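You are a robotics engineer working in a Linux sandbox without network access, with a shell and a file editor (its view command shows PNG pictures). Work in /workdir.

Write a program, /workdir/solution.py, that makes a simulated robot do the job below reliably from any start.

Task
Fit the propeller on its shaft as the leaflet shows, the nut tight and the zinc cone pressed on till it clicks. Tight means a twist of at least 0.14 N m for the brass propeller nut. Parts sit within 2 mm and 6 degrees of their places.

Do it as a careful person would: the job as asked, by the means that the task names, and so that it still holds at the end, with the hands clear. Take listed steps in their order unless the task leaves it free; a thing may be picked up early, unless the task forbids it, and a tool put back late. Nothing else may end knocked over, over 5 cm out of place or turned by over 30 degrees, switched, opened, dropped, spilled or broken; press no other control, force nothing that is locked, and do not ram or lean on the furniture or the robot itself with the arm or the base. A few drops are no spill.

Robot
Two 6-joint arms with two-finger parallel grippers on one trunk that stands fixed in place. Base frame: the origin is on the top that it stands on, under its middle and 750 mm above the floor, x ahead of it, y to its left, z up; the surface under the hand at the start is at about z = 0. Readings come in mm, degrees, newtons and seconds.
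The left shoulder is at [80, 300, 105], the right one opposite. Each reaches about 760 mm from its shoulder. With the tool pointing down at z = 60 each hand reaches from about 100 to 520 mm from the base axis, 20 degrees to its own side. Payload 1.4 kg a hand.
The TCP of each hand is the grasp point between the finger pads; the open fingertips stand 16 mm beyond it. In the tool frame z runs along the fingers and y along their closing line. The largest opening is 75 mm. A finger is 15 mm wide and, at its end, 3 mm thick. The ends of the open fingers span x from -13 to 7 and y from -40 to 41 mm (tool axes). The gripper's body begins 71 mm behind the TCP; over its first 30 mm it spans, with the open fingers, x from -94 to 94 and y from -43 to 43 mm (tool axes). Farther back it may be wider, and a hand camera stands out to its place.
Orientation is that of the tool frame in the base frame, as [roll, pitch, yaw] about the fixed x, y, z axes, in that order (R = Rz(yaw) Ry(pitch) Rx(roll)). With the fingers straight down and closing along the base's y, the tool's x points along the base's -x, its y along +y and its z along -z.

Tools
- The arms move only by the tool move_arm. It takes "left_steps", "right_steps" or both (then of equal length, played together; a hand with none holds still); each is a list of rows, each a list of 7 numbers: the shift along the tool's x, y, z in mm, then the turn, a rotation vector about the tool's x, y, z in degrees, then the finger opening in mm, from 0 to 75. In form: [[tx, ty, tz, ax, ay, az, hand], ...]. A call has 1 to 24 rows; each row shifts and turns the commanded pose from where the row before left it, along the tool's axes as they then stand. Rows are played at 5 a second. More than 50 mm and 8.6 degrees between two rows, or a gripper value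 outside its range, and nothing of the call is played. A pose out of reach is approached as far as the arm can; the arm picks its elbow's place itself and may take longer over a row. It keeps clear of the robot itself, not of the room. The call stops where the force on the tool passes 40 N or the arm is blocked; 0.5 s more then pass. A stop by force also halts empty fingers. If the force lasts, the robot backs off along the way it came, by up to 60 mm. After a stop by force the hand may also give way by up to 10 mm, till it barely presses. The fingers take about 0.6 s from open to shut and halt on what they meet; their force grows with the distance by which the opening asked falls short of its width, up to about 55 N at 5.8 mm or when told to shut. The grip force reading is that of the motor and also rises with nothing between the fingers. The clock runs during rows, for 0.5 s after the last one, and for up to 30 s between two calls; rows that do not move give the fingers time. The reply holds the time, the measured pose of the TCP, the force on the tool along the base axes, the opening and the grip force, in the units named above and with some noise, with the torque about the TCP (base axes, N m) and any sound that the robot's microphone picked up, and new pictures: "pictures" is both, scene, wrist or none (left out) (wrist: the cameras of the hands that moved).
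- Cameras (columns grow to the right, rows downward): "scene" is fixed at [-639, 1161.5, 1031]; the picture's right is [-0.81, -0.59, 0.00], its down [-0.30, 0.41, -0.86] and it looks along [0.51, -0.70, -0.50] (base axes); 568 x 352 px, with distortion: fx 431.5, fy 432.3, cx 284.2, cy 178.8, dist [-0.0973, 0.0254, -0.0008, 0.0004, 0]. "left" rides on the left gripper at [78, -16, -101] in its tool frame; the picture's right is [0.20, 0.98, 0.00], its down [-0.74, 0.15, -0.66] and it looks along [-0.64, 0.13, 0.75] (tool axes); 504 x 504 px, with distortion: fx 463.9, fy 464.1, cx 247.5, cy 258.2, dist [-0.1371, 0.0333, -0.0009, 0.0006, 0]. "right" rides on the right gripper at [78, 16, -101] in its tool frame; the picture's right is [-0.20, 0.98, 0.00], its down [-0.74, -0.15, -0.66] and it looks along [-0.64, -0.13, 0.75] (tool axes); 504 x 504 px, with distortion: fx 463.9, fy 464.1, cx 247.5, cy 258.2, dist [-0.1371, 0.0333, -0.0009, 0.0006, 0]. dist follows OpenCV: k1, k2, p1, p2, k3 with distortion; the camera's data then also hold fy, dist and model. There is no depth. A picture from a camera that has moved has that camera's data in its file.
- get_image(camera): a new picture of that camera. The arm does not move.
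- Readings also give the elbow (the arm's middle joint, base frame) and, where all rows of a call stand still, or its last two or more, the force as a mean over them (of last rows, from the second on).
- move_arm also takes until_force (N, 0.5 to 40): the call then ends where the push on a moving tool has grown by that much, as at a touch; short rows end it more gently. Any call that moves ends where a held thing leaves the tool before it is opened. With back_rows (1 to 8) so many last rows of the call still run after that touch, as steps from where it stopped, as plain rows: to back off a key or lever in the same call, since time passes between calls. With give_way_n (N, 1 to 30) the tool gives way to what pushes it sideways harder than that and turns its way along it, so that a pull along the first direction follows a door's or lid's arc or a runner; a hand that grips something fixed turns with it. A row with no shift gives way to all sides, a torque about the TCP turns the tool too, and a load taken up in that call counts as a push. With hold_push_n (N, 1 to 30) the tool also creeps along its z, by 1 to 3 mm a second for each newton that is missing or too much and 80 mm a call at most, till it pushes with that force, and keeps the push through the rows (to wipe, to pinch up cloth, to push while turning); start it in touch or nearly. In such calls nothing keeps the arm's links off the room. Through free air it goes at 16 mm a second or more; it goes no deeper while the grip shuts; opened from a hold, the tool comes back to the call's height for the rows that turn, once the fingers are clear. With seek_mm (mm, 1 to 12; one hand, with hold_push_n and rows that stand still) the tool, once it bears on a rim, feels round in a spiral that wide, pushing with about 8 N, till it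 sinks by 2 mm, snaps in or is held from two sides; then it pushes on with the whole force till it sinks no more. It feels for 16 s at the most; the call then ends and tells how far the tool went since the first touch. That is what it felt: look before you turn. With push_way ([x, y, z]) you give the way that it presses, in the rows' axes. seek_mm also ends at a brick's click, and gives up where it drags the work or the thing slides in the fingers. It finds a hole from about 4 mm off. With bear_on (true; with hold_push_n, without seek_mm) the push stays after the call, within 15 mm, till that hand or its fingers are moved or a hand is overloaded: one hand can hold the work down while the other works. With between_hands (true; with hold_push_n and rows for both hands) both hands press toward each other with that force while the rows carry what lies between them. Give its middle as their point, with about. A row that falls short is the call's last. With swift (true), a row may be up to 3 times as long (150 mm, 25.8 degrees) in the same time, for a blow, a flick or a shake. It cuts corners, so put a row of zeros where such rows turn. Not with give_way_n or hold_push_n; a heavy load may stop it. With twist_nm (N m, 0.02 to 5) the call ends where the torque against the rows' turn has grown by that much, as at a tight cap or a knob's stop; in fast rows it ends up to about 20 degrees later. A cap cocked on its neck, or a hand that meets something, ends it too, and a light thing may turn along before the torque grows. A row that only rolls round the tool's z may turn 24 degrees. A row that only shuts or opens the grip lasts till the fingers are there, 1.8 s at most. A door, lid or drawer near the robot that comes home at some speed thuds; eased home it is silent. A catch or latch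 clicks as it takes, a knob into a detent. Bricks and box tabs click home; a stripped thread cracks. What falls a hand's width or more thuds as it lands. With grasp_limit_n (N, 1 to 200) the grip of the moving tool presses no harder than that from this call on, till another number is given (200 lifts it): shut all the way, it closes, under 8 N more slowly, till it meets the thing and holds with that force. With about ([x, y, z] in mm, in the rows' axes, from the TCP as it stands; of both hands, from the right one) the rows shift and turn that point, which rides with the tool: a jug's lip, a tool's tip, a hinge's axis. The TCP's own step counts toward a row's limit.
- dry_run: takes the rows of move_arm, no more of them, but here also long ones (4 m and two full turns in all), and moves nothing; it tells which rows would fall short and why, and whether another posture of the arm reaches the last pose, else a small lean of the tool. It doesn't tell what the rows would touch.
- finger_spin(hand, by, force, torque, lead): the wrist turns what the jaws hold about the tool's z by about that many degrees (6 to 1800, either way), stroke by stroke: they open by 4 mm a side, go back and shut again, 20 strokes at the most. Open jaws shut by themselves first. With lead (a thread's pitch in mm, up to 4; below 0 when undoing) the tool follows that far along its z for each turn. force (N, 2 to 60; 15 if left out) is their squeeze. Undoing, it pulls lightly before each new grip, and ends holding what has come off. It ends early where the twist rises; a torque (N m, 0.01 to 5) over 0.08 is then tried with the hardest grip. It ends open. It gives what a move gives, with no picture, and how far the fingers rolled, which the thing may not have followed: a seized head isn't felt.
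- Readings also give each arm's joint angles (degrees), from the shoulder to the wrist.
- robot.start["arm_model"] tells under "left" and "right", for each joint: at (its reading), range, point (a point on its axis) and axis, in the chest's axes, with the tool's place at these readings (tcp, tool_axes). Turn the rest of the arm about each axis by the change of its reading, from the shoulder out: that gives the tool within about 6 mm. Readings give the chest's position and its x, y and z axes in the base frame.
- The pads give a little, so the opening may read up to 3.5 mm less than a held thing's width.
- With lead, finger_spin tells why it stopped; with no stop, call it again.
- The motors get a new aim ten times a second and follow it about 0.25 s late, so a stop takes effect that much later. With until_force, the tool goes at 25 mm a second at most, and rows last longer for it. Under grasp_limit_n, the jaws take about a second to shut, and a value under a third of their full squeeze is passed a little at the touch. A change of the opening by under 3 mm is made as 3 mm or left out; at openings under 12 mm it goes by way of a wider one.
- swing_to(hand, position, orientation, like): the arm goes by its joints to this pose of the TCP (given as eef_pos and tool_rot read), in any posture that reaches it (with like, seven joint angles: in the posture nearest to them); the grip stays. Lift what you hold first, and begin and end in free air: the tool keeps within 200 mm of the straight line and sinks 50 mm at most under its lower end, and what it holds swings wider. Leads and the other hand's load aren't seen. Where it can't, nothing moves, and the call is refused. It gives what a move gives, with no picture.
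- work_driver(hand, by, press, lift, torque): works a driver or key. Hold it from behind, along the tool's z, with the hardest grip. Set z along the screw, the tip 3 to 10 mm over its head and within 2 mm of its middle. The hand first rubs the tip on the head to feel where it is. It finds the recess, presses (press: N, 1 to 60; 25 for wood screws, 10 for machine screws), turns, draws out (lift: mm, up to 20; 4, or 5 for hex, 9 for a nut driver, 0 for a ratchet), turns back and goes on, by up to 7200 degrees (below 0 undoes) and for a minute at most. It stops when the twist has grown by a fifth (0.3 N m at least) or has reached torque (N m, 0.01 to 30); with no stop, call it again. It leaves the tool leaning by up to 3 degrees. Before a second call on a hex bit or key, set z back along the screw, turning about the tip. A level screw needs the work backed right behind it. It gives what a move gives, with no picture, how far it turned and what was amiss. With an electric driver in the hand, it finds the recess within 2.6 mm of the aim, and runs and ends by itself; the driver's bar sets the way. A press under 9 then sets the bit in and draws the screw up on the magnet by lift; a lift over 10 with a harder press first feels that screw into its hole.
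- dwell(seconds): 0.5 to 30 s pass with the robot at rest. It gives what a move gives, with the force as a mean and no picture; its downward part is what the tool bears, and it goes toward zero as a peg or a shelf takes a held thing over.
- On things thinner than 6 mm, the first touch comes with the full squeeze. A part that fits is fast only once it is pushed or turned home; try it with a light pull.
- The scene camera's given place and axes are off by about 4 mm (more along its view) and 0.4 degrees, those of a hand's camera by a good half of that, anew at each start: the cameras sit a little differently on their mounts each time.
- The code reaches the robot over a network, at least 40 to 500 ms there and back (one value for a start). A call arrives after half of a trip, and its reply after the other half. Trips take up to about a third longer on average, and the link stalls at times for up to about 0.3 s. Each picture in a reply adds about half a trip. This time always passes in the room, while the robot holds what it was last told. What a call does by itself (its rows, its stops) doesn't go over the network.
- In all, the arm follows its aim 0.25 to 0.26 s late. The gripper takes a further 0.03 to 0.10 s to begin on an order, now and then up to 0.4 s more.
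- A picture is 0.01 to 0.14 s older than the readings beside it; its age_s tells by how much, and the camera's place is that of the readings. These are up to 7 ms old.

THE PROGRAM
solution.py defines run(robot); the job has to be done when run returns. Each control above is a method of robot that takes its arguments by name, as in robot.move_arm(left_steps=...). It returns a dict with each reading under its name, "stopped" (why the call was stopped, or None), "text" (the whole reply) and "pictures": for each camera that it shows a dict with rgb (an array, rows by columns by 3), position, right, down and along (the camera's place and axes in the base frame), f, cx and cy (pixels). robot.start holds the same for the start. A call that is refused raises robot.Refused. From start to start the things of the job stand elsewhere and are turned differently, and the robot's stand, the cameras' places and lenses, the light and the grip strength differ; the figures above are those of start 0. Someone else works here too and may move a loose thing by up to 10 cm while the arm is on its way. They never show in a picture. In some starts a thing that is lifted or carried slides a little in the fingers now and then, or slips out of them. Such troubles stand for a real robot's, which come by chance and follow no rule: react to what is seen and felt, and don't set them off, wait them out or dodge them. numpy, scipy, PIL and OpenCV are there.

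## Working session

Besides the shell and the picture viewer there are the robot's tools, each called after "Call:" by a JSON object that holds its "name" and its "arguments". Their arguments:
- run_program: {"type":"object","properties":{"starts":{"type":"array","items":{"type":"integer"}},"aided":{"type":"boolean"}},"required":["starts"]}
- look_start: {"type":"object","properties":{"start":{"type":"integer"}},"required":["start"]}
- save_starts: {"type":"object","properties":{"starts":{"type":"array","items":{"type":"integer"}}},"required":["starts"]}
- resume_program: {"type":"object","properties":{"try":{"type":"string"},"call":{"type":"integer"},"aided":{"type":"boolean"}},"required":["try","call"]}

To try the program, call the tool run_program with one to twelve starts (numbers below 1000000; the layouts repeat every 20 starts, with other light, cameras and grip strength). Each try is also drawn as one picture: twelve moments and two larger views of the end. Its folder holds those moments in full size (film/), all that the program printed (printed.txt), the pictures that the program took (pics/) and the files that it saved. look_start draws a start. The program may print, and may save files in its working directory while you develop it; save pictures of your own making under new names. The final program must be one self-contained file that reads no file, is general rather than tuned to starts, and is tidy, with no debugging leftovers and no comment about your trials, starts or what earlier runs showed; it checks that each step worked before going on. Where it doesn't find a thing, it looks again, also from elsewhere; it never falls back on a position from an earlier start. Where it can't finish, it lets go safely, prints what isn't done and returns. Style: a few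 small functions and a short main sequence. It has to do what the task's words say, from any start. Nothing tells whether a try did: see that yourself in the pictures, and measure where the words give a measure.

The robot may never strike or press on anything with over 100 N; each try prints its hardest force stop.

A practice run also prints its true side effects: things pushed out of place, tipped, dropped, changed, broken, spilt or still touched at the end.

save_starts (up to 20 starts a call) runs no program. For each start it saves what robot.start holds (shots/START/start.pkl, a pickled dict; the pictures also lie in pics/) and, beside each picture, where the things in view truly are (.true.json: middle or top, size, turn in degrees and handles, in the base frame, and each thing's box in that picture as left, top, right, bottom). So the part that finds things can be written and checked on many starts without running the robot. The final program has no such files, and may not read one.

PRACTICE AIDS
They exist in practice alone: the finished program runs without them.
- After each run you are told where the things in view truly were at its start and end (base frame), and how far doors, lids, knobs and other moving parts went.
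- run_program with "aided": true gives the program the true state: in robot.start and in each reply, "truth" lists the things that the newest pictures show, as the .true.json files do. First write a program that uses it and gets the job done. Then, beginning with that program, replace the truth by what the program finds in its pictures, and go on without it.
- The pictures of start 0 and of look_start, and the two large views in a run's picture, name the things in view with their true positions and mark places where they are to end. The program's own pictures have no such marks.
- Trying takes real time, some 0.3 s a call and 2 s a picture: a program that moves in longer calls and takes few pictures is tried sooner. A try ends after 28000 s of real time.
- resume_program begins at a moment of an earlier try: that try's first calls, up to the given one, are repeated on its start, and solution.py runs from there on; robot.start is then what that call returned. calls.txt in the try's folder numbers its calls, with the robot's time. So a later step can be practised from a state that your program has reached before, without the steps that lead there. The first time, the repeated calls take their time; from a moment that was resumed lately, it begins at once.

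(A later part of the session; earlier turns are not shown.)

```bash
cd /workdir && cat src/g_bench.py src/h_take.py
```

```text
# ---------------------------------------------------------------- the bench

class Bench:
    """The arms, and all that is known about what stands before them."""

    def __init__(self, robot):
        self.robot = robot
        self.arms = self.left, self.right = Arm(robot, "left"), Arm(robot, "right")
        self.stand = Thing("stand", STAND, "blue", margin=1)
        self.leaflet = Thing("leaflet", LEAFLET, "grey", [rod(141, -90, 0, 4, longer=69, at=LEAFLET[0].at)], margin=5)
        self.boards = {arm: Thing("board", BOARD, "wood", BOARD + PEGS[arm.side]) for arm in self.arms}
        self.table = Thing("table", [rod(1000, -99, 0, 4)], T=pose())
        self.supports = [self.table, *self.boards.values()]
        self.lid = Thing("what loose parts may reach up to", [rod(1000, -99, 55, 4)], T=pose())
        self.parts, self.out, self.held = make_parts(), set(self.arms), None
        self.robot_parts = [Thing("arm's foot", [rod(62, 0, 150)], T=pose(arm.base)) for arm in self.arms]
        self.robot_parts.append(Thing("trunk", [rod(70, 0, 400)], T=pose()))
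        self.other_hand = Thing("other hand", [Body([(-230, 100), (-70, 100), (16, 45)], 4)])
        self.unseen = [Thing("what is not seen yet", [rod(600, 0, 80, 4)], T=pose()),
                       Thing("what is not seen yet", [rod(100, 0, 300, 4, longer=500)], T=pose([560, 0, 0]))]

    def loose(self):
        return [part for part in self.parts if not part.fitted]

    def things(self, arm, but=None):
        """All that an arm has to keep clear of."""
        self.other_hand.T = self.other(arm).pose()
        known = [self.stand, self.leaflet, *self.supports, *self.parts, *self.robot_parts, *self.unseen]
        return [thing for thing in known + [self.other_hand] if thing is not but]

    def on_shaft(self, T, within=8):
        return norm((T - self.stand.T)[:2, 3]) < within

    def other(self, arm):
        return self.right if arm is self.left else self.left

    def arms_for(self, point):
        """The arms, the nearer one first."""
        return sorted(self.arms, key=lambda arm: norm(point - arm.base))

    def go(self, arm, hand, part=None, hold=None):
        """Brings a hand, and the part that it holds, to a pose, high over what lies about."""
        if self.other(arm) in self.out:
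            self.park(self.other(arm))
        self.out.add(arm)
        load = None if part is None else apply(inv(hold), part.skin)
        rise(arm, load)
        travel(arm, hand, self.things(arm, part) + [self.lid], load)

    def park(self, arm):
        rise(arm)
        travel(arm, high_pose(arm, -20), self.things(arm) + [self.lid])
        self.out.discard(arm)

    def view_of(self, arm, target, distance, yaw=0, pitch=10):
        """A picture of a place, taken by this arm or, if it can't get a view, by the other."""
        for arm in arm, self.other(arm):
            things = [thing for thing in self.things(arm) if thing is not self.other_hand] + [self.lid]
            arm.opening = OPEN
            for hand in viewpoints(arm, np.array(target, float), things, distance, yaw, pitch)[:1]:
                self.go(arm, hand)
                return arm.look()
        return arm.look()


def rise(arm, load=None, height=70):
    """Lifts the fingertips, and what they carry, straight up to a height."""
    points = np.vstack([finger_corners(arm.opening)[:, 0].reshape(-1, 3), *([] if load is None else [load])])
    lack = height - apply(arm.pose(), points)[:, 2].min()
    if lack > 3:
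        arm.slide(up(lack) @ arm.pose(), 15)


def high_pose(arm, inward, pitch=15):
    """The hand drawn in, higher than the shaft, swung by `inward` toward the middle."""
    return pose(arm.base) @ spin("z", -arm.sign * inward) @ tool([155, 0, 192], 0, pitch)


def find_stand(bench, arm):
    """A first measurement of the stand; once its place is known, the arm looks there."""
    for k, (pitch, inward) in enumerate(product((15, 25), (50, 30, 70, 60, 40, 15))):
        if bench.stand.T is None:
            arm.follow([arm.joints(high_pose(arm, inward, pitch))])
            view = arm.look()
        else:
            view = bench.view_of(arm, bench.stand.T[:3, 3] + [0, 0, 45], 360, 15 * k * (-1) ** k, pitch)
        if first := sight_stand(view, bench.stand):
            return first
    raise Trouble("the shaft stand was not found")


def measure_stand(bench, arm, sights):
    """Looks at the stand from several sides, which also shows how far the arm's readings are off."""
    sights.append(find_stand(bench, arm))
    for distance, yaw, pitch in ((270, 0, 10), (250, 50, 10), (250, -50, 10), (330, 0, 25)):
        calibrate(bench.arms, sights)
        view = bench.view_of(arm, bench.stand.T[:3, 3] + [0, 0, 45], distance, yaw, pitch)
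        sights += filter(None, [sight_stand(view, bench.stand)])
    calibrate(bench.arms, sights)


def measure_board(bench, arm, sights, aims):
    """Finds an arm's board and looks it over; gives the views."""
    travel(arm, high_pose(arm, 0), bench.things(arm))
    board, views = bench.boards[arm], [arm.look()]
    earlier = [s[0] for s in sights if s[0].arm is arm]
    board.T = hunt(views + earlier, board, pose([290, arm.base[1], 0]), (50, 90, 2, .3, .3, 8))
    views += [bench.view_of(arm, board.T[:3, 3] + aim, 300, 0, -5) for aim in aims]
    board.T = hunt(views, board, board.T, (15, 15, 2, .3, .3, 3))
    sights += filter(None, [sight(view, board, [board.T], .04) for view in views])
    return views


def in_reach(bench, spot):
    """Whether a loose part could lie there: not in the leaflet, the stand's boss or the robot."""
    solid = [bench.leaflet, *bench.robot_parts]
    return clearance(spot[None] + [0, 0, 16], 0, solid) > -8 and norm(spot[:2] - bench.stand.T[:2, 3]) > 40


def spot_parts(bench, views, parts):
    """Finds the parts in the views; gives, for each, its likely poses with their scores, the best first."""
    found = []
    for view in views:
        view.place()
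        for part in parts:
            for spot in spots(view, part.colour, 150 if part.name == "propeller" else part.width, 14)[:8]:
                if in_reach(bench, spot):
                    T, score = best_of(recognise(view, part, spot))
                    found.append((score * (1.15 - norm(T[:3, 3] - view.eye()) / 1500), part, T))
    found.sort(key=lambda f: -f[0])
    kept = []
    for score, part, T in found:
        if score > .25 and all(norm(part.centre(T) - other.centre(U)) > 22 for _, other, U in kept):
            kept.append((score, part, T))
    return {part: [(T, score) for score, other, T in kept if other is part] for part in parts}


def survey(bench):
    """Finds everything on the bench."""
    sights = []
    for arm in bench.arms:
        arm.slide(high_pose(arm, 0), 35)
    bench.park(bench.right)
    measure_stand(bench, bench.left, sights)
    left_views = measure_board(bench, bench.left, sights, [(20, -110, 0), (20, 0, 0)])
    bench.park(bench.left)
    bench.out.add(bench.right)
    measure_stand(bench, bench.right, sights)
    right_views = measure_board(bench, bench.right, sights, grid([-60, 110], [-100, 0, 100], [0])[[0, 2, 5, 4, 3]])
    calibrate(bench.arms, sights)
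    views = left_views + right_views + [s[0] for s in sights if s[1] is bench.stand]
    for view in views:
        view.place()
    bench.leaflet.T = hunt(views, bench.leaflet, pose([560, 25, 0]), (40, 90, .5, .1, .5, 4))
    propeller = bench.parts[1]
    found = {**spot_parts(bench, left_views, [propeller]),
             **spot_parts(bench, right_views, [part for part in bench.parts if part is not propeller])}
    for part, poses in found.items():
        if poses:
            part.seen_at(poses[0][0])
    bench.unseen = [Thing("what stands beside the boards", [rod(600, 0, 120, 4)], T=pose([300, board.T[1, 3] + 950 * arm.sign, 0]))
                    for arm, board in bench.boards.items()]


# ---------------------------------------------------------------- taking a part

TIP = SHAFT.z[-1]
HOVER = TIP + 14


def update_parts(bench, view, but=None):
    """Checks the loose parts that a view should show, and looks in it for those that are lost."""
    parts = [part for part in bench.loose() if part is not but]
    for part in parts:
        if not part.lost and colour_match(view, part, part.T)[2] > .9:
            track(view, part)
    known = [part for part in bench.loose() if not part.lost]
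    for part, poses in spot_parts(bench, [view], [part for part in bench.loose() if part.lost]).items():
        for T, score in poses[::-1]:
            if score > .33 and all(norm(part.centre(T) - other.centre()) > 20 for other in known):
                log('   found', part.name, part.centre(T), 'tilt %.0f score %.2f' % (tilt_of(T), score))  #DEV
                part.seen_at(T)


def confirm(bench, part):
    """Has a close look at a part, and a second one from the side unless it plainly stands upright."""
    arm = bench.arms_for(part.centre())[0]
    view = bench.view_of(arm, part.centre(), 240, 0, 0)
    score = track(view, part, 10)
    update_parts(bench, view, but=part)
    if not part.lost and (score < .6 or tilt_of(part.T) > 9):
        side = np.sign(arm.bearing(bench.boards[arm].T[:3, 3]) - arm.bearing(part.centre()))
        part.lost = examine(view, bench.view_of(arm, part.centre(), 200, -55 * side, 10), part) < .36
    return not part.lost


def locate(bench, part):
    """Makes sure where a part lies. If it isn't where it was, looks for it all over the table, nearby first."""
    last = bench.boards[bench.right].T[:3, 3] if part.T is None else part.centre()
    aims = sorted(grid([160, 310, 460], np.arange(-450, 451, 150), [0]), key=lambda aim: norm(aim - last))
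    for aim in [last * [1, 1, 0], *aims]:
        if not part.lost and confirm(bench, part):
            return
        aim = aim + RANDOM.uniform(-20, 20, 3) * [1, 1, 0]
        update_parts(bench, bench.view_of(bench.arms_for(aim)[0], aim, 300, RANDOM.uniform(-30, 30), -5))
    raise Trouble(f"the {part.name} was not found")


def holds(part, pitches):
    """Hand poses in a part's frame, and how poor each is."""
    yaw, pitch, higher = grid(np.arange(30, 390, 60 if part.period == 60 else 10), pitches, [0, 2, 4]).T
    hands = up(part.grip + higher) @ tool([0, 0, 0], yaw, pitch) @ pose(-PINCH)
    return hands, np.abs(np.abs(pitch) - part.pitch) / 15 + higher / 2


def strain(arm, hands, lift):
    """How awkward it is to reach these poses and to rise from them; infinite where the arm can't."""
    spare = np.minimum(arm.spare(hands), arm.spare(up(lift) @ hands))
    q = np.nan_to_num(arm.joints(hands))
    failures = sum(4 * np.exp(-(norm(q - failed, axis=-1) / 25) ** 2) for failed in arm.failed)
    return np.where(spare > 2, 5 / np.maximum(spare, 2) + np.abs(q[..., 4:]) @ [1 / 40, 1 / 80] + failures, np.inf)


def crowding(bench, arm, part, hands):
    """How tight it is for the open hand at these poses and above them; infinite where it would touch."""
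    others = [thing for thing in bench.things(arm, part) if thing not in bench.supports + [bench.other_hand]]
    q = arm.joints(up([0, 10, 25, 50])[:, None] @ hands)
    gap = room(arm, q, others, part.opening).min(0)
    below = room(arm, q[0], bench.supports, part.opening)
    return np.where((gap > 0) & (below > -1), 6 / (np.maximum(gap, 0) + 2) + np.maximum(1 - below, 0), np.inf)


def cheapest(bench, arm, part, hands, cost, lift, count):
    """Of hand poses with a cost, those that can be used: their indices and whole costs, the cheapest first."""
    cost = cost + strain(arm, hands, lift)
    kept = np.argsort(cost)[:min(count, np.isfinite(cost).sum())]
    if len(kept):
        cost[kept] += crowding(bench, arm, part, hands[kept])
    return sorted([(k, cost[k]) for k in kept if np.isfinite(cost[k])], key=lambda pair: pair[1])


def seat_for(bench, arm, part, hold):
    """The pose in which a part so held is best put on the shaft, and its cost."""
    yaws = np.arange(0, 360, 10.)
    if part.name == "sleeve":
        yaws = yaw_of(bench.parts[1].T) + np.arange(0, 360, 90)
    seats, low = pose(bench.stand.T[:3, 3]) @ up(part.seat) @ spin("z", yaws), max(75 - part.seat, 10)
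    for k, cost in cheapest(bench, arm, part, up(low) @ seats @ hold, 0 * yaws, HOVER + 5 - part.seat - low, 8):
        return seats[k], cost
    return None, np.inf


def free_spots(bench, arm, part):
    """A few places on an arm's board that are handy and far from other things."""
    places = apply(bench.boards[arm].T, grid(np.arange(-80, 81, 20), np.arange(-70, 71, 20), [9]))
    taken = [apply(thing.T, thing.skin) for thing in [bench.stand, bench.leaflet, bench.boards[arm], *bench.parts]
             if thing.T is not None and thing is not part]
    taken = np.vstack(taken)
    free = norm(places[:, None, :2] - taken[taken[:, 2] > 10, :2], axis=-1).min(1)
    merit, spots = np.minimum(free, 70) - np.abs(norm(places - arm.base, axis=1) - 290) / 8, []
    for place in places[np.argsort(-merit)]:
        if all(norm(place - spot) > 40 for spot in spots):
            spots.append(place)
    return np.array(spots[:3])


def rest_for(bench, arm, part, hold):
    """The pose in which a part so held is best put down to be taken anew, and its cost."""
    tilts = [*np.linspace(-part.topples, part.topples, 5), *([part.lying, -part.lying] if part.lying else [])]
    spot, yaw, tilt = grid(range(3), np.arange(-120, 121, 15), tilts).T
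    places = free_spots(bench, arm, part)[spot.astype(int)]
    rests = spin("z", arm.bearing(places[0]) + yaw) @ spin("y", tilt) @ spin("z", -yaw_of(hold))
    rests = pose(places - part.centre(rests) * [1, 1, 0]) @ up(-part.lowest(rests)) @ rests
    cost = spot / 2 + np.where(np.abs(tilt) <= part.topples, np.abs(tilt) / 15, 6 + 5 * np.abs(np.cos(np.radians(yaw))))
    for k, cost in cheapest(bench, arm, part, rests @ hold, cost, 70, 80):
        return rests[k], cost
    return None, np.inf


def choose_hold(bench, arm, part, pitches, goal_for):
    """The best hold on a part as it lies that also serves at a goal; None if there is none."""
    ways, cost = holds(part, pitches)
    gap = clearance(apply(part.T, part.skin), 0, bench.supports + [bench.stand])
    hands = up(-gap * (abs(gap) < 12)) @ part.T @ ways
    best, least = None, np.inf
    usable = cheapest(bench, arm, part, hands, cost, 70, 900)
    for k, cost in usable[::len(usable) // 60 + 1]:
        if cost < least and (cost := cost + goal_for(bench, arm, part, ways[k])[1]) < least:
            best, least = ways[k], cost
    log('   plan', part.name, goal_for.__name__, len(usable), 'cost %.1f' % least, '' if best is None else ('pitch %.0f' % (180 - tilt_of(best)), apply(best, [PINCH])[0] - [0, 0, part.grip], arm.joints(part.T @ best)))  #DEV
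    return best


def in_hand(view, part, hold):
    """The hand's pose in the frame of the part that it holds; the part may have slid or tipped in the fingers."""
    hand, fits = view.arm.hand(view.q), []
    for tilt in (0, -8, 8, -16, 16, -28, 28):
        guess = hand @ pose(PINCH) @ spin("y", tilt) @ pose(-PINCH) @ inv(hold)
        for T in (guess, snap(view, part.model, guess, 7)[0]):
            T = fit([view], part.model, T, (3, 1, 3, 3, 6, 6), ((10, 7, 5), (5, 3), (3, 2, 2)), hand)[0]
            fits.append((T, edge_match(view, part.model, T) - .03 * (tilt != 0)))
        if best_of(fits)[1] > .55:
            break
    T, score = best_of(fits)
    log('   in hand', part.name, parts_of(pose(-PINCH) @ inv(hand) @ T @ hold @ pose(PINCH)), 'score %.2f' % score)  #DEV
    note(view, part.model, T)  #DEV
    if score < .25:
        raise Trouble(f"the {part.name} is not seen in the fingers")
    return inv(T) @ hand


def pick(bench, arm, part, hold):
    """Picks a part up by a hold; gives the hold that came of it."""
    over = part.T @ hold
    bench.go(arm, up(max(85 - over[2, 3], 35)) @ over)
    arm.opening = part.opening
    for height in (35, 12):
        arm.slide(up(height) @ part.T @ hold)
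        track(arm.look(), part, 4, least=.28)
        if part.lost:
            raise Trouble(f"the {part.name} is not where it was")
    arm.slide(part.T @ hold, 4, until_force=10)
    if part.height < 6 and (hold @ pose(PINCH))[2, 3] > part.grip + 1:
        arm.sink(4, 1, 3)
    log('   at grasp, miss', (part.T @ hold)[:3, 3] - arm.pose()[:3, 3])  #DEV
    planned, hold = hold, inv(part.T) @ arm.pose()
    bench.held = hold
    if abs(arm.fingers(0) - part.width + 1.5) > 2.5:
        arm.fingers(part.opening)
        arm.failed.append(arm.joints(part.T @ planned))
        raise Trouble(f"the {part.name} was not gripped")
    rise(arm, apply(inv(hold), part.skin), HOVER if bench.on_shaft(part.T) else 70)
    return in_hand(arm.look(), part, hold)


def put_down(bench, arm, part, hold):
    rest = rest_for(bench, arm, part, hold)[0]
    if rest is None:
        raise Trouble(f"there is no place to put the {part.name} down")
    log('   put down', part.name, part.centre(rest), 'tilt %.0f' % tilt_of(rest))  #DEV
    bench.go(arm, up(65) @ rest @ hold, part, hold)
    arm.slide(up(7) @ rest @ hold, 15)
    arm.sink(12, 1.5, 4)
    arm.fingers(part.opening)
    bench.held = None
    upright = pose(part.centre(rest) * [1, 1, 0] + [0, 0, 9]) @ spin("z", yaw_of(rest))
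    part.seen_at(upright if tilt_of(rest) < part.topples + 5 else rest)


def fetch(bench, part):
    """Takes a part so that it can be put on the shaft, if need be by putting it down better first."""
    for _ in range(4):
        for other in [other for other in bench.loose() if other.lost and other is not part] + [part]:
            locate(bench, other)
        choices = [(seat_for, np.arange(20, part.steepest + 1, 5)), (rest_for, np.arange(-130, 131, 5))]
        for (goal_for, pitches), arm in product(choices, bench.arms_for(part.centre())):
            hold = choose_hold(bench, arm, part, pitches, goal_for)
            if hold is not None:
                break
        else:
            raise Trouble(f"the {part.name} can't be reached")
        hold = bench.held = pick(bench, arm, part, hold)
        if 12 < 180 - tilt_of(hold) < part.steepest + 7 and seat_for(bench, arm, part, hold)[0] is not None:
            return arm, hold
        put_down(bench, arm, part, hold)
    raise Trouble(f"the {part.name} could not be taken well")
```

```bash
cd /workdir && cat src/i_fit.py src/j_job.py
```

```text
# ---------------------------------------------------------------- putting a part on the shaft

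THREAD_START, THREAD_PITCH = 11.5, 1.75


def see_shaft(bench, view):
    """How far from its known place the shaft appears in a view, as a shift; None if it doesn't show."""
    top = bench.stand.T @ up(TIP - 15)
    model = [body.moved(inv(top) @ thing.T, drawn=thing.name != "spacer") for thing in (bench.stand, *bench.parts)
             if thing not in bench.loose() for body in thing.model if body is not SHAFT]
    model.append(SHAFT.moved(up(15 - TIP)))
    T, score, info = fit([view], model, snap(view, model, top, 7)[0], (2, 2, 2, .3, .3, .3), ((4, 3), (3, 2, 2)))
    log('   shaft', T[:3, 3] - top[:3, 3], 'score %.2f' % score)  #DEV
    note(view, model, T)  #DEV
    return T[:3, 3] - top[:3, 3] if score > .22 else None


def see_on_shaft(bench, view, part, heights, turns=(0,)):
    """Looks for a part at these heights over its seat; gives its pose as seen and its height, or None twice."""
    shift = see_shaft(bench, view)
    seat = pose(bench.stand.T[:3, 3] + (0 if shift is None else shift)) @ up(part.seat) @ spin("z", yaw_of(part.T))
    fits = []
    for height, turn in product(heights, turns):
        model = part.model + [SHAFT.moved(up(-part.seat - height), drawn=False)] * (part.name != "cone")
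        T = fit([view], model, seat @ up(height) @ spin("z", turn), (1, 1, 4, 2, 2, 10))[0]
        fits.append((T, edge_match(view, model, T) * (norm((T - seat)[:2, 3]) < 4)))
    T, score = best_of(fits)
    note(view, part.model, T)  #DEV
    log('   on shaft', part.name, parts_of(inv(seat) @ T), 'score %.2f' % score, 'true', true_offset(view.arm.reply, part))  #DEV
    return (T, (T - seat)[2, 3]) if score > .3 else (None, None)


def aim(bench, arm, part, hold, goal, shifts):
    """Looks at the held part over the shaft's tip; gives the hold, and the seat as it is seen from there."""
    lift = up(HOVER - part.seat)
    for _ in range(2):
        arm.slide(lift @ pose(np.mean(shifts or [[0, 0, 0]], 0)) @ goal @ hold)
        view = arm.look()
        hold = bench.held = in_hand(view, part, hold)
        view.hide(apply(arm.pose() @ inv(hold), part.skin))
        shows = view.at(view.free, view.pixel(apply(bench.stand.T, [[0, 0, TIP - 6]])))[0]
        shift = see_shaft(bench, view) if shows else None
        shifts += [] if shift is None else [shift]
        log('   aim', part.name, (arm.pose() @ inv(hold) - pose(np.mean(shifts or [[0, 0, 0]], 0)) @ goal)[:3, 3] + [0, 0, part.seat], 'yaw %.0f' % yaw_of(arm.pose()), 'true', true_offset(arm.reply, part))  #DEV
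    return hold, pose(np.mean(shifts or [[0, 0, 0]], 0)) @ goal


def height_of(arm, hold, seat):
    return (arm.pose() @ inv(hold) - seat)[2, 3]


def wiggle(arm, hold, radius, twist):
    """Works the held part down a little, in circles."""
    s = np.linspace(0, 1, 25)[1:]
    swell, phase = np.minimum(1, 5 * np.minimum(s, 1 - s)), 6 * np.pi * s
    shifts = np.c_[radius * swell * np.cos(phase), radius * swell * np.sin(phase), -5 * s]
    path = pose(shifts) @ arm.pose() @ inv(hold) @ spin("z", twist * np.sin(2 * np.pi * s)) @ hold
    arm.follow(arm.joints(path), 1.6, until_force=12)


def find_hole(bench, arm, part, hold):
    """Brings the part over the shaft's tip; where it lands on the tip, tries round about. Gives hold and seat."""
    goal, on_tip = seat_for(bench, arm, part, hold)[0], TIP - part.seat
    bench.go(arm, up(HOVER + 5 - part.seat) @ goal @ hold, part, hold)
    step, shifts = 1.8 if part.seat > 130 else 4.5, []
    for way in [0, 0], [-1, 0], [1, 0], [0, 1], [0, -1], [-2, 0], [2, 0]:
        hold, seat = aim(bench, arm, part, hold, goal, shifts)
        seat = pose(step * apply(spin("z", yaw_of(seat @ hold)), [[*way, 0]])[0]) @ seat
        arm.approach(up(on_tip + 3) @ seat @ hold)
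        log('   over', way, (arm.pose() @ inv(hold) - seat)[:3, 3], 'true', true_offset(arm.reply, part))  #DEV
        free = arm.sink(11, 1, 5)
        if 2 < on_tip - height_of(arm, hold, seat) < (6 if free else 9):
            wiggle(arm, hold, 1.2, 0)
            arm.sink(max(height_of(arm, hold, seat) - on_tip + 8, 1), 1, 6)
        log('   then', (arm.pose() @ inv(hold) - seat)[:3, 3] - [0, 0, on_tip], 'true', true_offset(arm.reply, part))  #DEV
        if height_of(arm, hold, seat) < on_tip - 6:
            return hold, seat
        arm.slide(up(8) @ arm.pose())
    raise Trouble(f"the {part.name} did not go over the shaft")


def lower(bench, arm, part, hold, seat):
    """Takes the part down the shaft, as far as it slides and the hand can follow."""
    heights = np.arange(height_of(arm, hold, seat), THREAD_START if part.name == "nut" else 0, -.5)
    placed = pose(bench.stand.T[:3, 3] + up(part.seat)[:3, 3] - seat[:3, 3]) @ seat
    free = np.cumprod(room(arm, arm.joints(up(heights) @ placed @ hold), [bench.stand]) > -1) if len(heights) else []
    bottom = height_of(arm, hold, seat) - .5 * sum(free)
    for _ in range(6):
        arm.sink(height_of(arm, hold, seat) - bottom + .5, 2.5, 6)
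        log('   height %.1f of %.1f' % (height_of(arm, hold, seat), bottom), 'true', true_offset(arm.reply, part))  #DEV
        if height_of(arm, hold, seat) < bottom + 5:
            return
        wiggle(arm, hold, 1.8, 6 * (part.name == "sleeve"))
        if height_of(arm, hold, seat) < bottom + 1:
            return


def press(arm):
    """Pushes the held cone down till it clicks; False if it doesn't."""
    for force in (20, 26, 32):
        if "snap" not in arm.heard and "click" not in arm.heard:
            arm.sink(12 + force / 4, 2, force)
            log('   pressed', arm.reply.get('heard'), arm.read('contact_force'))  #DEV
    if arm.read("contact_force")[2] > 10:
        arm.slide(up(2) @ arm.pose())
    return "snap" in arm.heard or "click" in arm.heard


def let_go(bench, arm, part):
    """Opens the hand and draws it off upward."""
    arm.fingers(max(part.opening, arm.opening))
    bench.held = None
    rise(arm, height=HOVER + part.height / 2 if bench.on_shaft(arm.pose(), 40) else 70)


def put_on(bench, part):
    arm, hold = fetch(bench, part)
    arm.heard = ""
    hold, seat = find_hole(bench, arm, part, hold)
    if part.name == "cone":
        part.home = press(arm)
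    else:
        lower(bench, arm, part, hold, seat)
    part.T = pose(bench.stand.T[:3, 3]) @ up(part.seat) @ spin("z", yaw_of(seat))
    let_go(bench, arm, part)


def make_safe(bench, part):
    """After trouble: lets go of the part where the shaft bears it, or else puts it down, and lifts the hand."""
    for arm in list(bench.out):
        if bench.held is not None:
            part.T, part.lost = arm.pose() @ inv(bench.held), True
            if arm.holding() and not (bench.on_shaft(part.T) and part.T[2, 3] < TIP - 4):
                put_down(bench, arm, part, bench.held)
        let_go(bench, arm, part)


def is_down(bench, part):
    """Whether a part that was let go at the shaft has reached its seat; the nut, its thread."""
    if part.T is None or not bench.on_shaft(part.T, 30):
        return False
    target = bench.stand.T[:3, 3] + [0, 0, (TIP + part.seat + part.height) / 2]
    view = bench.view_of(next(iter(bench.out)), target, 240, 0, 10)
    rest = THREAD_START if part.name == "nut" else 0
    T, height = see_on_shaft(bench, view, part, [rest])
    if T is None:
        T, height = see_on_shaft(bench, view, part, np.arange(0, TIP + 2 - part.seat, 3.), (0, 30))
    part.lost = T is None
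    if not part.lost:
        part.seen_at(pose(bench.stand.T[:3, 3]) @ up(part.seat + height) @ spin("z", yaw_of(T)))
    return not part.lost and height < rest + 3 and (part.home or part.name != "cone")


# ---------------------------------------------------------------- tightening the nut

TIGHT, WIDE = .4, 54


def stroke_for(bench, nut):
    """The arm and hold that turn the nut farthest at a time, and the range of the hand's yaw."""
    options = []
    for arm, pitch in product(bench.arms, range(15, 46, 5)):
        hold, yaws = up(nut.grip + 1) @ tool([0, 0, 0], 0, pitch) @ pose(-PINCH), np.arange(-112, 113, 2.)
        yaws += arm.bearing(nut.centre())
        hands = pose(bench.stand.T[:3, 3]) @ up(nut.seat) @ spin("z", yaws) @ hold
        usable = np.isfinite(strain(arm, hands, 35))
        things = [thing for thing in bench.things(arm, nut) if thing not in bench.parts[2:] + [bench.other_hand]]
        usable[usable] = room(arm, arm.joints(hands[usable]), things, WIDE) > 8
        for run in np.split(yaws, np.flatnonzero(~usable)):
            if len(run) > 1:
                span = run[-1] - run[1]
                stroke = 120 if span >= 122 else 60
                middle = np.clip(arm.bearing(nut.centre()), run[1] + stroke / 2, run[-1] - stroke / 2)
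                merit = min(span, stroke + 10) - abs(pitch - 28) / 3 - abs(middle - arm.bearing(nut.centre())) / 4
                options.append(((arm, hold, middle - stroke / 2, middle + stroke / 2), merit))
    return best_of(options)[0]


def by_flats(nut, foot, hold, most):
    """The hand's pose at the nut's flats, turned back as far as it may be."""
    return pose(foot) @ spin("z", most + 4 - (most + 4 - yaw_of(nut.T) - 30) % 60) @ hold


def swing(arm, foot, yaw):
    """Turns the gripped nut clockwise, bearing on it lightly. Gives the angle, and whether the twist ended it."""
    s, start = np.linspace(0, 1, 25)[1:], yaw_of(arm.pose())
    turn = spin("z", ((yaw - start + 180) % 360 - 180) * s)
    free = arm.follow(arm.joints(pose(foot) @ up(-s) @ turn @ pose(-foot) @ arm.pose()), twist_nm=TIGHT)
    return (start - yaw_of(arm.pose()) + 180) % 360 - 180, not free


def see_nut(bench, arm, nut):
    """Updates the nut's height and turn; gives its foot as it is seen from the hand."""
    for _ in range(2):
        view = arm.look()
        T, height = see_on_shaft(bench, view, nut, nut.T[2, 3] - nut.seat + np.array([0, 2, -2]), (0, 20, -20))
        if T is not None:
            nut.T = pose(bench.stand.T[:3, 3]) @ up(nut.seat + height) @ spin("z", yaw_of(T))
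            return T[:3, 3]
        arm.slide(up(6) @ arm.pose())
    raise Trouble("the nut is not seen on the shaft")


def tighten(bench, nut):
    """Turns the nut down stroke by stroke, until it has twice withstood the full twist on its seat."""
    arm, hold, least, most = stroke_for(bench, nut)
    log('   strokes', arm.side, 'pitch %.0f' % (180 - tilt_of(hold)), least, most)  #DEV
    foot, stops, doubt = nut.T[:3, 3], 0, True
    bench.go(arm, up(30) @ by_flats(nut, foot, hold, most))
    arm.opening = WIDE
    for stroke in range(80):
        arm.slide(by_flats(nut, foot, hold, most))
        if doubt or stroke % 4 == 0:
            foot = see_nut(bench, arm, nut)
        if stops >= 2 and nut.T[2, 3] < nut.seat + 2.6:
            return let_go(bench, arm, nut)
        if stops > 4:
            raise Trouble("the nut jammed before it was down")
        arm.slide(by_flats(nut, foot, hold, most), 5)
        doubt = abs(arm.fingers(0) - nut.width + 1) > 1.8
        if not doubt:
            turned, doubt = swing(arm, foot, least)
            log('   stroke', stroke, 'w', arm.read('gripper_width'), 'turned %.0f' % turned, doubt, 'M', arm.read('ft_torque') * 100, 'F', arm.read('contact_force'), 'true', true_offset(arm.reply, nut))  #DEV
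            stops = stops * (turned < 20) + doubt
            sunk = up(-min(THREAD_PITCH * turned / 360, max(nut.T[2, 3] - nut.seat, 0)))
            foot, nut.T = apply(sunk, [foot])[0], sunk @ pose(nut.T[:3, 3]) @ spin("z", yaw_of(arm.pose()) - 30)
        else: log('   not flats', arm.read('gripper_width'))  #DEV
        arm.fingers(WIDE)
    raise Trouble("the nut did not come tight")


# ---------------------------------------------------------------- the job

def fit_part(bench, part):
    """Puts a part on the shaft and sees that it is down; after trouble, looks at how things stand and goes on."""
    for attempt in range(10):
        try:
            if attempt:
                make_safe(bench, part)
            if not is_down(bench, part):
                put_on(bench, part)
                if not is_down(bench, part):
                    raise Trouble("it is not down on its seat")
            if part.name == "nut":
                tighten(bench, part)
            part.T[2, 3], part.fitted = part.seat, True
            return
        except Trouble as trouble:
            print(f"{part.name}: {trouble}")
            log('!! TROUBLE', trouble)  #DEV
    raise Trouble(f"the {part.name} could not be fitted")


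def clear_hands(bench):
    """Lets go of what is still held and draws the hands back, as far as that can be done."""
    for _ in range(3):
        try:
            for part in bench.loose()[:1]:
                make_safe(bench, part)
            for arm in list(bench.out):
                bench.park(arm)
            return
        except (Trouble, bench.robot.Refused) as trouble:
            print(f"clearing the hands: {trouble}")


def run(robot):
    robot = Rec(robot)  #DEV
    bench = Bench(robot)
    try:
        survey(bench)
        for part in bench.parts:
            log('==', part.name)  #DEV
            STATES.append(state_of(bench))  #DEV
            fit_part(bench, part)
        log('== DONE', time.process_time())  #DEV
    except (Trouble, robot.Refused) as trouble:
        print(f"Stopped: {trouble}. Not fitted: {', '.join(part.name for part in bench.loose())}.")
        log('!! FAILED', trouble)  #DEV
    except Exception: import traceback; log('!! FAILED', traceback.format_exc()); print('CRASH')  #DEV
    clear_hands(bench)
    robot.save(states=STATES, notes=save_notes(), poses=POSES)  #DEV
```

```bash
cd /workdir && cat dev/l.sh dev/lg.sh dev/see.py dev/stat.py dev/core.py; ls runs/027_start7; grep -v '^  #' runs/027_start7/log.txt | cut -c1-200 | head -80
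```

```text
#!/bin/bash
# usage: l.sh run from-pattern [width]
R=$1; [ "$R" = - ] && R=$(ls /workdir/runs | tail -1)
sed -n "/$2/,\$p" /workdir/runs/$R/log.txt | grep -v '^  #[^|]*g [0-9.]*  *$' | sed "s/  */ /g; s/ d\[.* g [0-9.]* / /; s/the force on the tool changed by as much as was asked; the commanded pose now lies on the row.s line, as far along as the tool got/FORCE/; s/ {.*//; s/stopped in row/STOP/; s/ (\(right\|left\) hand)//" | cut -c1-${3:-200}
#!/bin/bash
# usage: lg.sh run from [calls]
if [ -n "$3" ]; then sed -n "/$2/,\$p" /workdir/runs/$1/log.txt | grep -v "'pictures'" | sed 's/ -> / /; s/{} //; s/  */ /g; s/stopped in row/STOP/; s/ (.* hand): the force on the tool/ F/' | cut -c1-${4:-170}
else sed -n "/$2/,\$p" /workdir/runs/$1/log.txt | grep -v '^  #[^|]*g [0-9.]*  *$' | sed 's/  */ /g; s/ d\[.*stopped in row/ STOP/; s/ (.* hand): the force on the tool/ F/' | cut -c1-150; fi
# usage: see.py run calls(comma) [size] [crop x0,y0,x1,y1 in the turned picture] [raw]
exec(open('/workdir/dev/core.py').read())
run=sys.argv[1]; D=load(run); ims=[]
notes={}
for n,side,px in D.get('notes',[]): notes.setdefault((n,side),[]).extend(px)
size=int(sys.argv[3]) if len(sys.argv)>3 else 380
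crop=list(map(int,sys.argv[4].split(','))) if len(sys.argv)>4 else [0,60,504,504]
s=size/(crop[2]-crop[0])
for n in map(int,sys.argv[2].split(',')):
    while n<len(D['calls']) and not D['calls'][n]['pictures']: n+=1
    if n>=len(D['calls']): continue
    for cam,p in D['calls'][n]['pictures'].items():
        if cam=='scene': continue
        im=p['rgb'][::-1,::-1][crop[1]:crop[3],crop[0]:crop[2]]
        im=np.ascontiguousarray(cv2.resize(im,None,fx=s,fy=s,interpolation=cv2.INTER_CUBIC if s>1 else cv2.INTER_AREA))
        if 'raw' not in sys.argv:
          for k,px in enumerate(notes.get((n,cam),[])):
            for u in (503-px)-crop[:2]: cv2.circle(im,tuple(np.int32(((u+.5)*s-.5)*16)),8,[(255,0,0),(0,255,0),(255,0,255)][k%3],-1,cv2.LINE_AA,4)
        cv2.putText(im,f'{n}{cam[0]}',(3,13),0,.45,(255,255,0),1); ims.append(im)
cols=min(len(ims),1540//size); ims+=[0*ims[0]]*(-len(ims)%cols)
cv2.imwrite('/workdir/pics/m.png',np.vstack([np.hstack(ims[k:k+cols]) for k in range(0,len(ims),cols)])[...,::-1])
# usage: stat.py run-globs : one line a run, then aim biases
import glob,re,sys,numpy as np,collections
np.set_printoptions(suppress=True,precision=1)
B=collections.defaultdict(list); H=collections.defaultdict(list)
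num=lambda s:np.array(s.split(),float)
for d in sorted(sum([glob.glob('/workdir/runs/'+a+'*') for a in sys.argv[1:]],[])):
    L=open(d+'/log.txt').read(); part=None; tries=collections.Counter(); picks=collections.Counter(); wig=collections.Counter()
    for l in L.split('\n'):
        if l.startswith('== '): part=l[3:].split()[0]
        m=re.match(r'\s+aim (.*?) \[(.*?)\] yaw (\S+) true \[(.*?)\]',l)
        if m and m[1]!='propeller':
            e=num(m[4])-num(m[2]); a=np.radians(float(m[3])); B[m[1]].append([e[0]*np.cos(a)+e[1]*np.sin(a),-e[0]*np.sin(a)+e[1]*np.cos(a),e[2]])
        m=re.match(r'\s+on shaft (.*?) \[(.*?)\] score (\S+) true \[(.*?)\]',l)
        if m and float(m[3])>.3: H[m[1]].append([num(m[2])[2]-num(m[4])[2]+{'thrust washer':50,'propeller':59,'sleeve':71,'spacer':124,'lock washer':132,'nut':134.5,'cone':148}[m[1]],float(m[3])])
        tries[part]+=l.startswith('   over'); picks[part]+='at grasp' in l; wig[part]+=l.startswith('   height')
    P=['thrust','propeller','sleeve','spacer','lock','nut','cone']; f=lambda c:''.join(str(min(c[p],9)) for p in P)
    st=re.findall(r'stroke \d+ w \S+ turned (\S+) (\S+)',L)
    print(d.split('/')[-1],'DONE' if '== DONE' in L else 'FAILED','picks',f(picks),'overs',f(tries),'lowers',f(wig),'strokes',len(st),[a for a,b in st if b=='True'],'notflats',L.count('not flats'),'trouble',L.count('TROUBLE'),'slips',L.count('TROUBLE stopped'),'thud',L.count("heard: thud"))
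if '-q' not in sys.argv:
    for k,v in B.items(): print(k,len(v),'true-est fwd/side/z',np.mean(v,0),'sd',np.std(v,0))
    for k,v in H.items(): print(k,len(v),'on-shaft height error, score',np.mean(v,0).round(2),'min',np.min(v,0).round(2),'max',np.max(v,0).round(2))
import glob,pickle,json,sys,time
for f in sorted(glob.glob('/workdir/src/[a-y]_*.py')): exec(compile(open(f).read(),f,'exec'))
np.set_printoptions(suppress=True,linewidth=200,precision=2)
class Fake:
    def __init__(s,st): s.start=pickle.load(open(f'/workdir/shots/{st%20}/start.pkl','rb')) if isinstance(st,int) else st
def truths(st):
    T={}
    for f in glob.glob(f'/workdir/shots/{st%20}/pics/*.true.json'):
        d=json.load(open(f)); d=d.get('things',d) if isinstance(d,dict) else d
        for t in d: T[t['name']]=t
    return T
def draw(view,model,T,im=None,col=(255,0,0),s=1):
    im=cv2.resize(view.rgb,None,fx=s,fy=s,interpolation=cv2.INTER_CUBIC) if im is None else im
    P,D=view.outline(model,T)
    for u in view.pixel(apply(T,P)): cv2.circle(im,tuple(np.int32(((u+.5)*s-.5)*16)),10,col,-1,cv2.LINE_AA,4)
    return im
def sheet(ims,cols,size=None,out='/workdir/pics/m.png'):
    ims=[cv2.resize(i,(size,size),interpolation=cv2.INTER_AREA) if size else i for i in ims]
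    ims=[np.ascontiguousarray(i[::-1,::-1]) for i in ims]
    for k,i in enumerate(ims): cv2.putText(i,str(k),(3,13),0,.45,(255,255,0),1)
    ims+=[0*ims[0]]*(-len(ims)%cols)
    cv2.imwrite(out,np.vstack([np.hstack(ims[k:k+cols]) for k in range(0,len(ims),cols)])[...,::-1])
def load(run):
    D=pickle.load(open(f'/workdir/runs/{run}/log.pkl','rb'))
    first=len([c for c in D['calls'] if len(c)==1]); F={cam:iter(sorted(glob.glob(f'/workdir/runs/{run}/pics/*_{cam}.png'),key=lambda f:int(f.split('/')[-1].split('_')[0]))) for cam in ('left','right','scene')}
    if first: D['calls'][0]['pictures']={}; F={cam:iter(list(F[cam])[-sum(cam in c['pictures'] for c in D['calls']):]) for cam in F}
    for n,c in enumerate(D['calls']):
        for cam,p in c['pictures'].items(): p['rgb']=cv2.imread(next(F[cam]))[...,::-1].copy()
    return D
def views_of(D,offsets=None):
    arms={s:Arm(Fake(D['calls'][0]),s) for s in ('left','right')}; out=[]
    if offsets:
        for s in arms: arms[s].offsets=offsets[s]
    for n,c in enumerate(D['calls']):
        for cam,p in c['pictures'].items():
            if cam!='scene':
                arms[cam].reply=c; v=View(p,arms[cam]); v.n=n; v.reply=c; out.append(v)
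    return arms,out
def alltruth(D):
    T={}
    for c in D['calls'][::-1]:
        for t in c.get('truth',[]): T[t['name']]=t
    return T
def bench_of(D,k):
    st=D['states'][k]; bench=Bench(Fake(D['calls'][0])); bench.unseen=[]
    for a,v in zip(bench.arms,st['arms']): a.offsets,a.mount,a.cast,a.opening=v; a.reply=D['calls'][st['n']]
    for t,T in zip((bench.stand,bench.leaflet,*bench.boards.values(),*bench.parts),st['poses']): t.T=T
    for p,f,l in zip(bench.parts,st['fitted'],st['lost']): p.fitted=f; p.lost=l
    return bench
log=print; note=lambda *a:None; truth=lambda *a:None; KEY={p.name:p.name for p in make_parts()}; true_offset=lambda *a:None
calls.txt
film
film.png
log.pkl
log.txt
pics
printed.txt
solution.py
== thrust washer
   track thrust washer [ 438.3 -212.3    5.5] tilt 23 score 0.75
   track spacer [ 413.3 -302.5    9.3] tilt 2 score 0.69
   examine thrust washer [ 438.3 -211.6    7.7] tilt 22 score 0.73 [(0.73, 22), (0.73, 22), (0.73, 22)] true [([452.0, -199.0, 11.0], 21)]
   plan thrust washer seat_for 128 cost 2.1 ('pitch 40', array([0., 0., 0.]), array([ 11.4,  22.3, 100.6,  34.5,  -8.7,  -2.4]))
   track thrust washer [ 436.7 -213.4    6.3] tilt 22 score 0.68
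   track thrust washer [ 436.3 -212.3    6.6] tilt 21 score 0.64
   at grasp, miss [-0.5 -0.1  0.5]
   in hand thrust washer [-0.5 -0.4 -1.1  0.3 -0.4 -1. ] score 0.54
   DROP thrust washer 1 [ 437.5 -130.6  143.5]
!! TROUBLE test drop
   track lock washer [ 273.1 -116.5   17.3] tilt 2 score 0.73
   found thrust washer [ 441.5 -198.9    6.9] tilt 23 score 0.64
   track thrust washer [ 441.1 -197.8    4.5] tilt 21 score 0.74
   track spacer [ 414.3 -304.4    8.4] tilt 1 score 0.68
   examine thrust washer [ 440.3 -196.7    6.9] tilt 21 score 0.73 [(0.73, 21), (0.73, 21), (0.73, 21)] true [([453.0, -184.0, 11.0], 20)]
   plan thrust washer seat_for 79 cost 2.0 ('pitch 45', array([0., 0., 0.]), array([ 11.6,  18.8, 107.2,  25.6, -14.4,  -7.2]))
   track thrust washer [ 438.8 -198.6    5.9] tilt 21 score 0.67
   track thrust washer [ 438.2 -196.4    6.4] tilt 19 score 0.66
   at grasp, miss [-0.7  0.8  0.1]
   in hand thrust washer [ 0.1 -1.6  0.  -0.2  0.8 -0.6] score 0.61
   in hand thrust washer [ 2.   0.6 -3.2 -0.1  1.4  0. ] score 0.48
   shaft [ 1.2 -2.9 -0.2] score 0.68
   aim thrust washer [ -2.4  -0.5 175.1] yaw 59 true [  0.    2.  174.5] tilt 1 yaw -105.0
   in hand thrust washer [ 1.1  0.4 -1.6 -0.1  0.2  0.2] score 0.48
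   shaft [ 0.8 -3.4  0.3] score 0.65
   aim thrust washer [ -2.   -1.3 173.8] yaw 59 true [  1.    2.  172.5] tilt 0 yaw -105.0
   over [0, 0] [ -0.1   0.2 111.9] true [  4.    4.  160.5] tilt 0 yaw -104.0
   then [-0.6 -0.2 -0.7] true [  3.    3.  158.5] tilt 0 yaw -104.0
   in hand thrust washer [-1.  -0.3 -0.8 -0.2  5.7  0.6] score 0.43
   shaft [ 0.8 -3.1 -0.5] score 0.61
   aim thrust washer [  0.3  -0.5 178.9] yaw 59 true [  4.    4.  176.5] tilt 1 yaw -104.0
   in hand thrust washer [-0.1 -0.2  0.2 -0.  -0.   0.1] score 0.40
   shaft [-0.4 -1.7  0.2] score 0.60
   aim thrust washer [ -0.3  -1.  170.9] yaw 59 true [  4.    2.  168.5] tilt 5 yaw -105.0
   over [-1, 0] [ -0.7   0.4 112.8] true [  0.    0.  160.5] tilt 6 yaw -104.0
   then [-0.5 -0.3 -9.2] true [  0.    0.  148.5] tilt 6 yaw -104.0
   height 75.8 of 5.8 true [  1.    1.  124.5] tilt 6 yaw -104.0
   height 4.3 of 5.8 true [ 1.   1.  51.5] tilt 5 yaw -104.0
   shaft [ 0.7 -0.2 -0.6] score 0.65
   on shaft thrust washer [ 0.4  0.2 -2.3  0.2  0.4 -1.3] score 0.73 true [ 1.   1.  50.5] tilt 0 yaw -104.0
== propeller
   track propeller [322.3 323.3  34.4] tilt 1 score 0.69
   plan propeller seat_for 311 cost 1.0 ('pitch 30', array([0., 0., 0.]), array([  5. , -18.6, 135.5,  32.7,  -1.7,  -2. ]))
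   track propeller [321.8 323.5  35.2] tilt 1 score 0.75
   track propeller [321.6 323.3  35.5] tilt 1 score 0.71
   at grasp, miss [ 0.1 -0.3 -0.3]
   in hand propeller [-0.7  0.7 -0.4 -0.6  0.1  0.6] score 0.47
   DROP propeller 4 [328.4 171.7 258.3]
!! TROUBLE test drop
   track lock washer [ 272.6 -114.1   23.3] tilt 2 score 0.79
   track sleeve [ 203.  -145.8   39.1] tilt 1 score 0.69
   track nut [ 287.7 -301.9   17.5] tilt 0 score 0.66
   track cone [197.8 -78.1  25.4] tilt 1 score 0.65
   track sleeve [ 198.8 -150.6   39.4] tilt 0 score 0.75
   track lock washer [ 267.9 -115.5   24.1] tilt 2 score 0.76
   track nut [ 283.5 -302.8   14.9] tilt 1 score 0.84
   track cone [191.5 -76.7  24.3] tilt 4 score 0.45
   track sleeve [ 200.4 -147.1   37.7] tilt 1 score 0.68
   track lock washer [ 269.2 -111.6   22.4] tilt 2 score 0.41
   track cone [195.2 -72.1  24.5] tilt 1 score 0.74
   track spacer [ 414.  -300.9    5.6] tilt 2 score 0.62
   track nut [ 280.5 -301.5   14. ] tilt 0 score 0.78
   track spacer [ 412.2 -303.9    7.7] tilt 4 score 0.70
   track spacer [ 410.2 -300.1    5.6] tilt 2 score 0.69
!! TROUBLE the propeller was not found
   track lock washer [ 272.1 -113.8   24. ] tilt 2 score 0.77
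   track cone [195.3 -76.3  24.5] tilt 1 score 0.61
   track cone [197.3 -74.6  25.7] tilt 2 score 0.73
   track sleeve [ 199.7 -152.7   37. ] tilt 2 score 0.65
   track lock washer [ 271.2 -117.3   20. ] tilt 3 score 0.74
   track nut [ 284.2 -304.    15.8] tilt 1 score 0.74
   track sleeve [ 201.4 -145.8   37.3] tilt 1 score 0.67
   track lock washer [ 269.7 -109.9   22.6] tilt 2 score 0.57
   track nut [ 287.5 -297.5   14.8] tilt 1 score 0.72
   track cone [195.4 -71.2  25.1] tilt 1 score 0.80
   track spacer [ 414.  -301.3    6.8] tilt 2 score 0.65
   track nut [ 281.1 -301.2   14.4] tilt 1 score 0.82
   track spacer [ 411.9 -303.7    6.9] tilt 3 score 0.64
   track nut [ 283.5 -300.8   14.2] tilt 1 score 0.83
```

```bash
cd /workdir && grep -n -A25 'DROP propeller' runs/027_start7/log.txt | cut -c1-110 | head -60
```

```text
166:   DROP propeller 4 [328.4 171.7 258.3]
167-!! TROUBLE test drop
168-  #118 t236.6 l n1 d[0. 0. 0. 0. 0. 0.] w72 {} -> [334.9, 173.0, 260.0] F [1.7, 0.0, 0.8] M [0.01, 0.06, -
169-  #119 t240.0 l n12 d[180.2 -48.2  -0.1 -11.9   7.6 -12.7] w75 {} -> [142.6, 182.3, 131.0] F [-0.6, -0.7, 
170-  #120 t241.1 l n1 d[0. 0. 0. 0. 0. 0.] w75 {'pictures': 'wrist'} -> [142.6, 182.4, 130.9] F [-0.8, 0.4, 1
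171-  #121 t243.0 l n4 d[ 15.8  35.6 -22.6   9.1   3.8  22. ] w75 {} -> [133.1, 223.0, 145.6] F [-0.2, 0.1, -0
172-  #122 t244.1 l n1 d[0. 0. 0. 0. 0. 0.] w75 {'pictures': 'wrist'} -> [133.1, 223.1, 145.6] F [0.7, -0.1, -
173-  #123 t248.2 l n13 d[-128.9  127.6  -23.3  -26.9   -6.5  -47.2] w75 {} -> [211.7, 356.4, 193.1] F [-1.1, 
174-  #124 t251.7 r n13 d[-228.8  284.6   93.5  -30.    -5.   -78.1] w75 {} -> [327.1, -22.9, 199.7] F [-2.0, 
175-  #125 t252.8 r n1 d[0. 0. 0. 0. 0. 0.] w75 {'pictures': 'wrist'} -> [327.6, -22.0, 200.0] F [-1.2, -1.0, 
176-  #126 t256.5 r n13 d[ 255.4 -255.8 -103.1   29.6    4.7   77.8] w75 {} -> [229.6, -353.4, 195.4] F [1.5, 
177-  #127 t259.2 l n9 d[  8.6 -14.   71.2  10.8  -2.4  52.2] w75 {} -> [207.2, 338.1, 122.0] F [0.6, 0.4, 2.3
178-  #128 t260.3 l n1 d[0. 0. 0. 0. 0. 0.] w75 {'pictures': 'wrist'} -> [207.1, 338.1, 122.0] F [0.4, 0.5, 0.
179-  #129 t263.5 l n10 d[  0.6  33.2 -77.9 -14.1   2.4 -52.4] w75 {} -> [212.5, 355.1, 191.8] F [0.5, -0.5, 0
180-  #130 t266.6 r n11 d[-106.4  319.9   78.9  -14.2   16.5  -64.1] w75 {} -> [259.2, -40.4, 151.4] F [-0.9, 
181-  #131 t267.7 r n1 d[0. 0. 0. 0. 0. 0.] w75 {'pictures': 'wrist'} -> [259.2, -40.1, 150.4] F [-1.8, -2.1, 
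182-   track lock washer [ 272.6 -114.1   23.3] tilt 2 score 0.79
183-  #132 t271.4 r n11 d[ 141.8 -304.7  -85.    14.8  -16.3   64.5] w75 {} -> [224.0, -352.2, 197.9] F [0.9, 
184-  #133 t277.2 l n24 d[119.5 -81.3 -15.3  19.   11.8  -7.4] w75 {} -> [156.7, 157.7, 171.6] F [0.6, 0.0, 0.
185-  #134 t278.9 l n3 d[57.7  4.4 48.9 -5.5 18.4  6.5] w75 {} -> [112.7, 170.6, 112.9] F [-0.4, 1.4, -2.0] M 
186-  #135 t280.0 l n1 d[0. 0. 0. 0. 0. 0.] w75 {'pictures': 'wrist'} -> [112.4, 170.4, 112.8] F [-0.2, 0.1, -
187-  #136 t285.6 l n21 d[-270.   100.    75.   -13.6  -18.1  -10.1] w75 {} -> [382.4, 362.9, 159.5] F [-2.2, 
188-  #137 t286.7 l n1 d[0. 0. 0. 0. 0. 0.] w75 {'pictures': 'wrist'} -> [382.4, 362.9, 159.5] F [-1.8, -0.3, 
189-  #138 t292.8 l n24 d[ 218.1 -330.4 -135.8   39.6   -2.3  -14.6] w75 {} -> [361.2, -35.2, 245.3] F [0.9, -
190-  #139 t294.5 l n4 d[ 78.1  36.2  92.6 -21.   14.7  -2.2] w75 {} -> [327.7, -26.1, 124.9] F [0.8, -0.9, 1.
191-  #140 t295.6 l n1 d[0. 0. 0. 0. 0. 0.] w75 {'pictures': 'wrist'} -> [327.1, -25.3, 123.9] F [-0.8, -0.6, 
```

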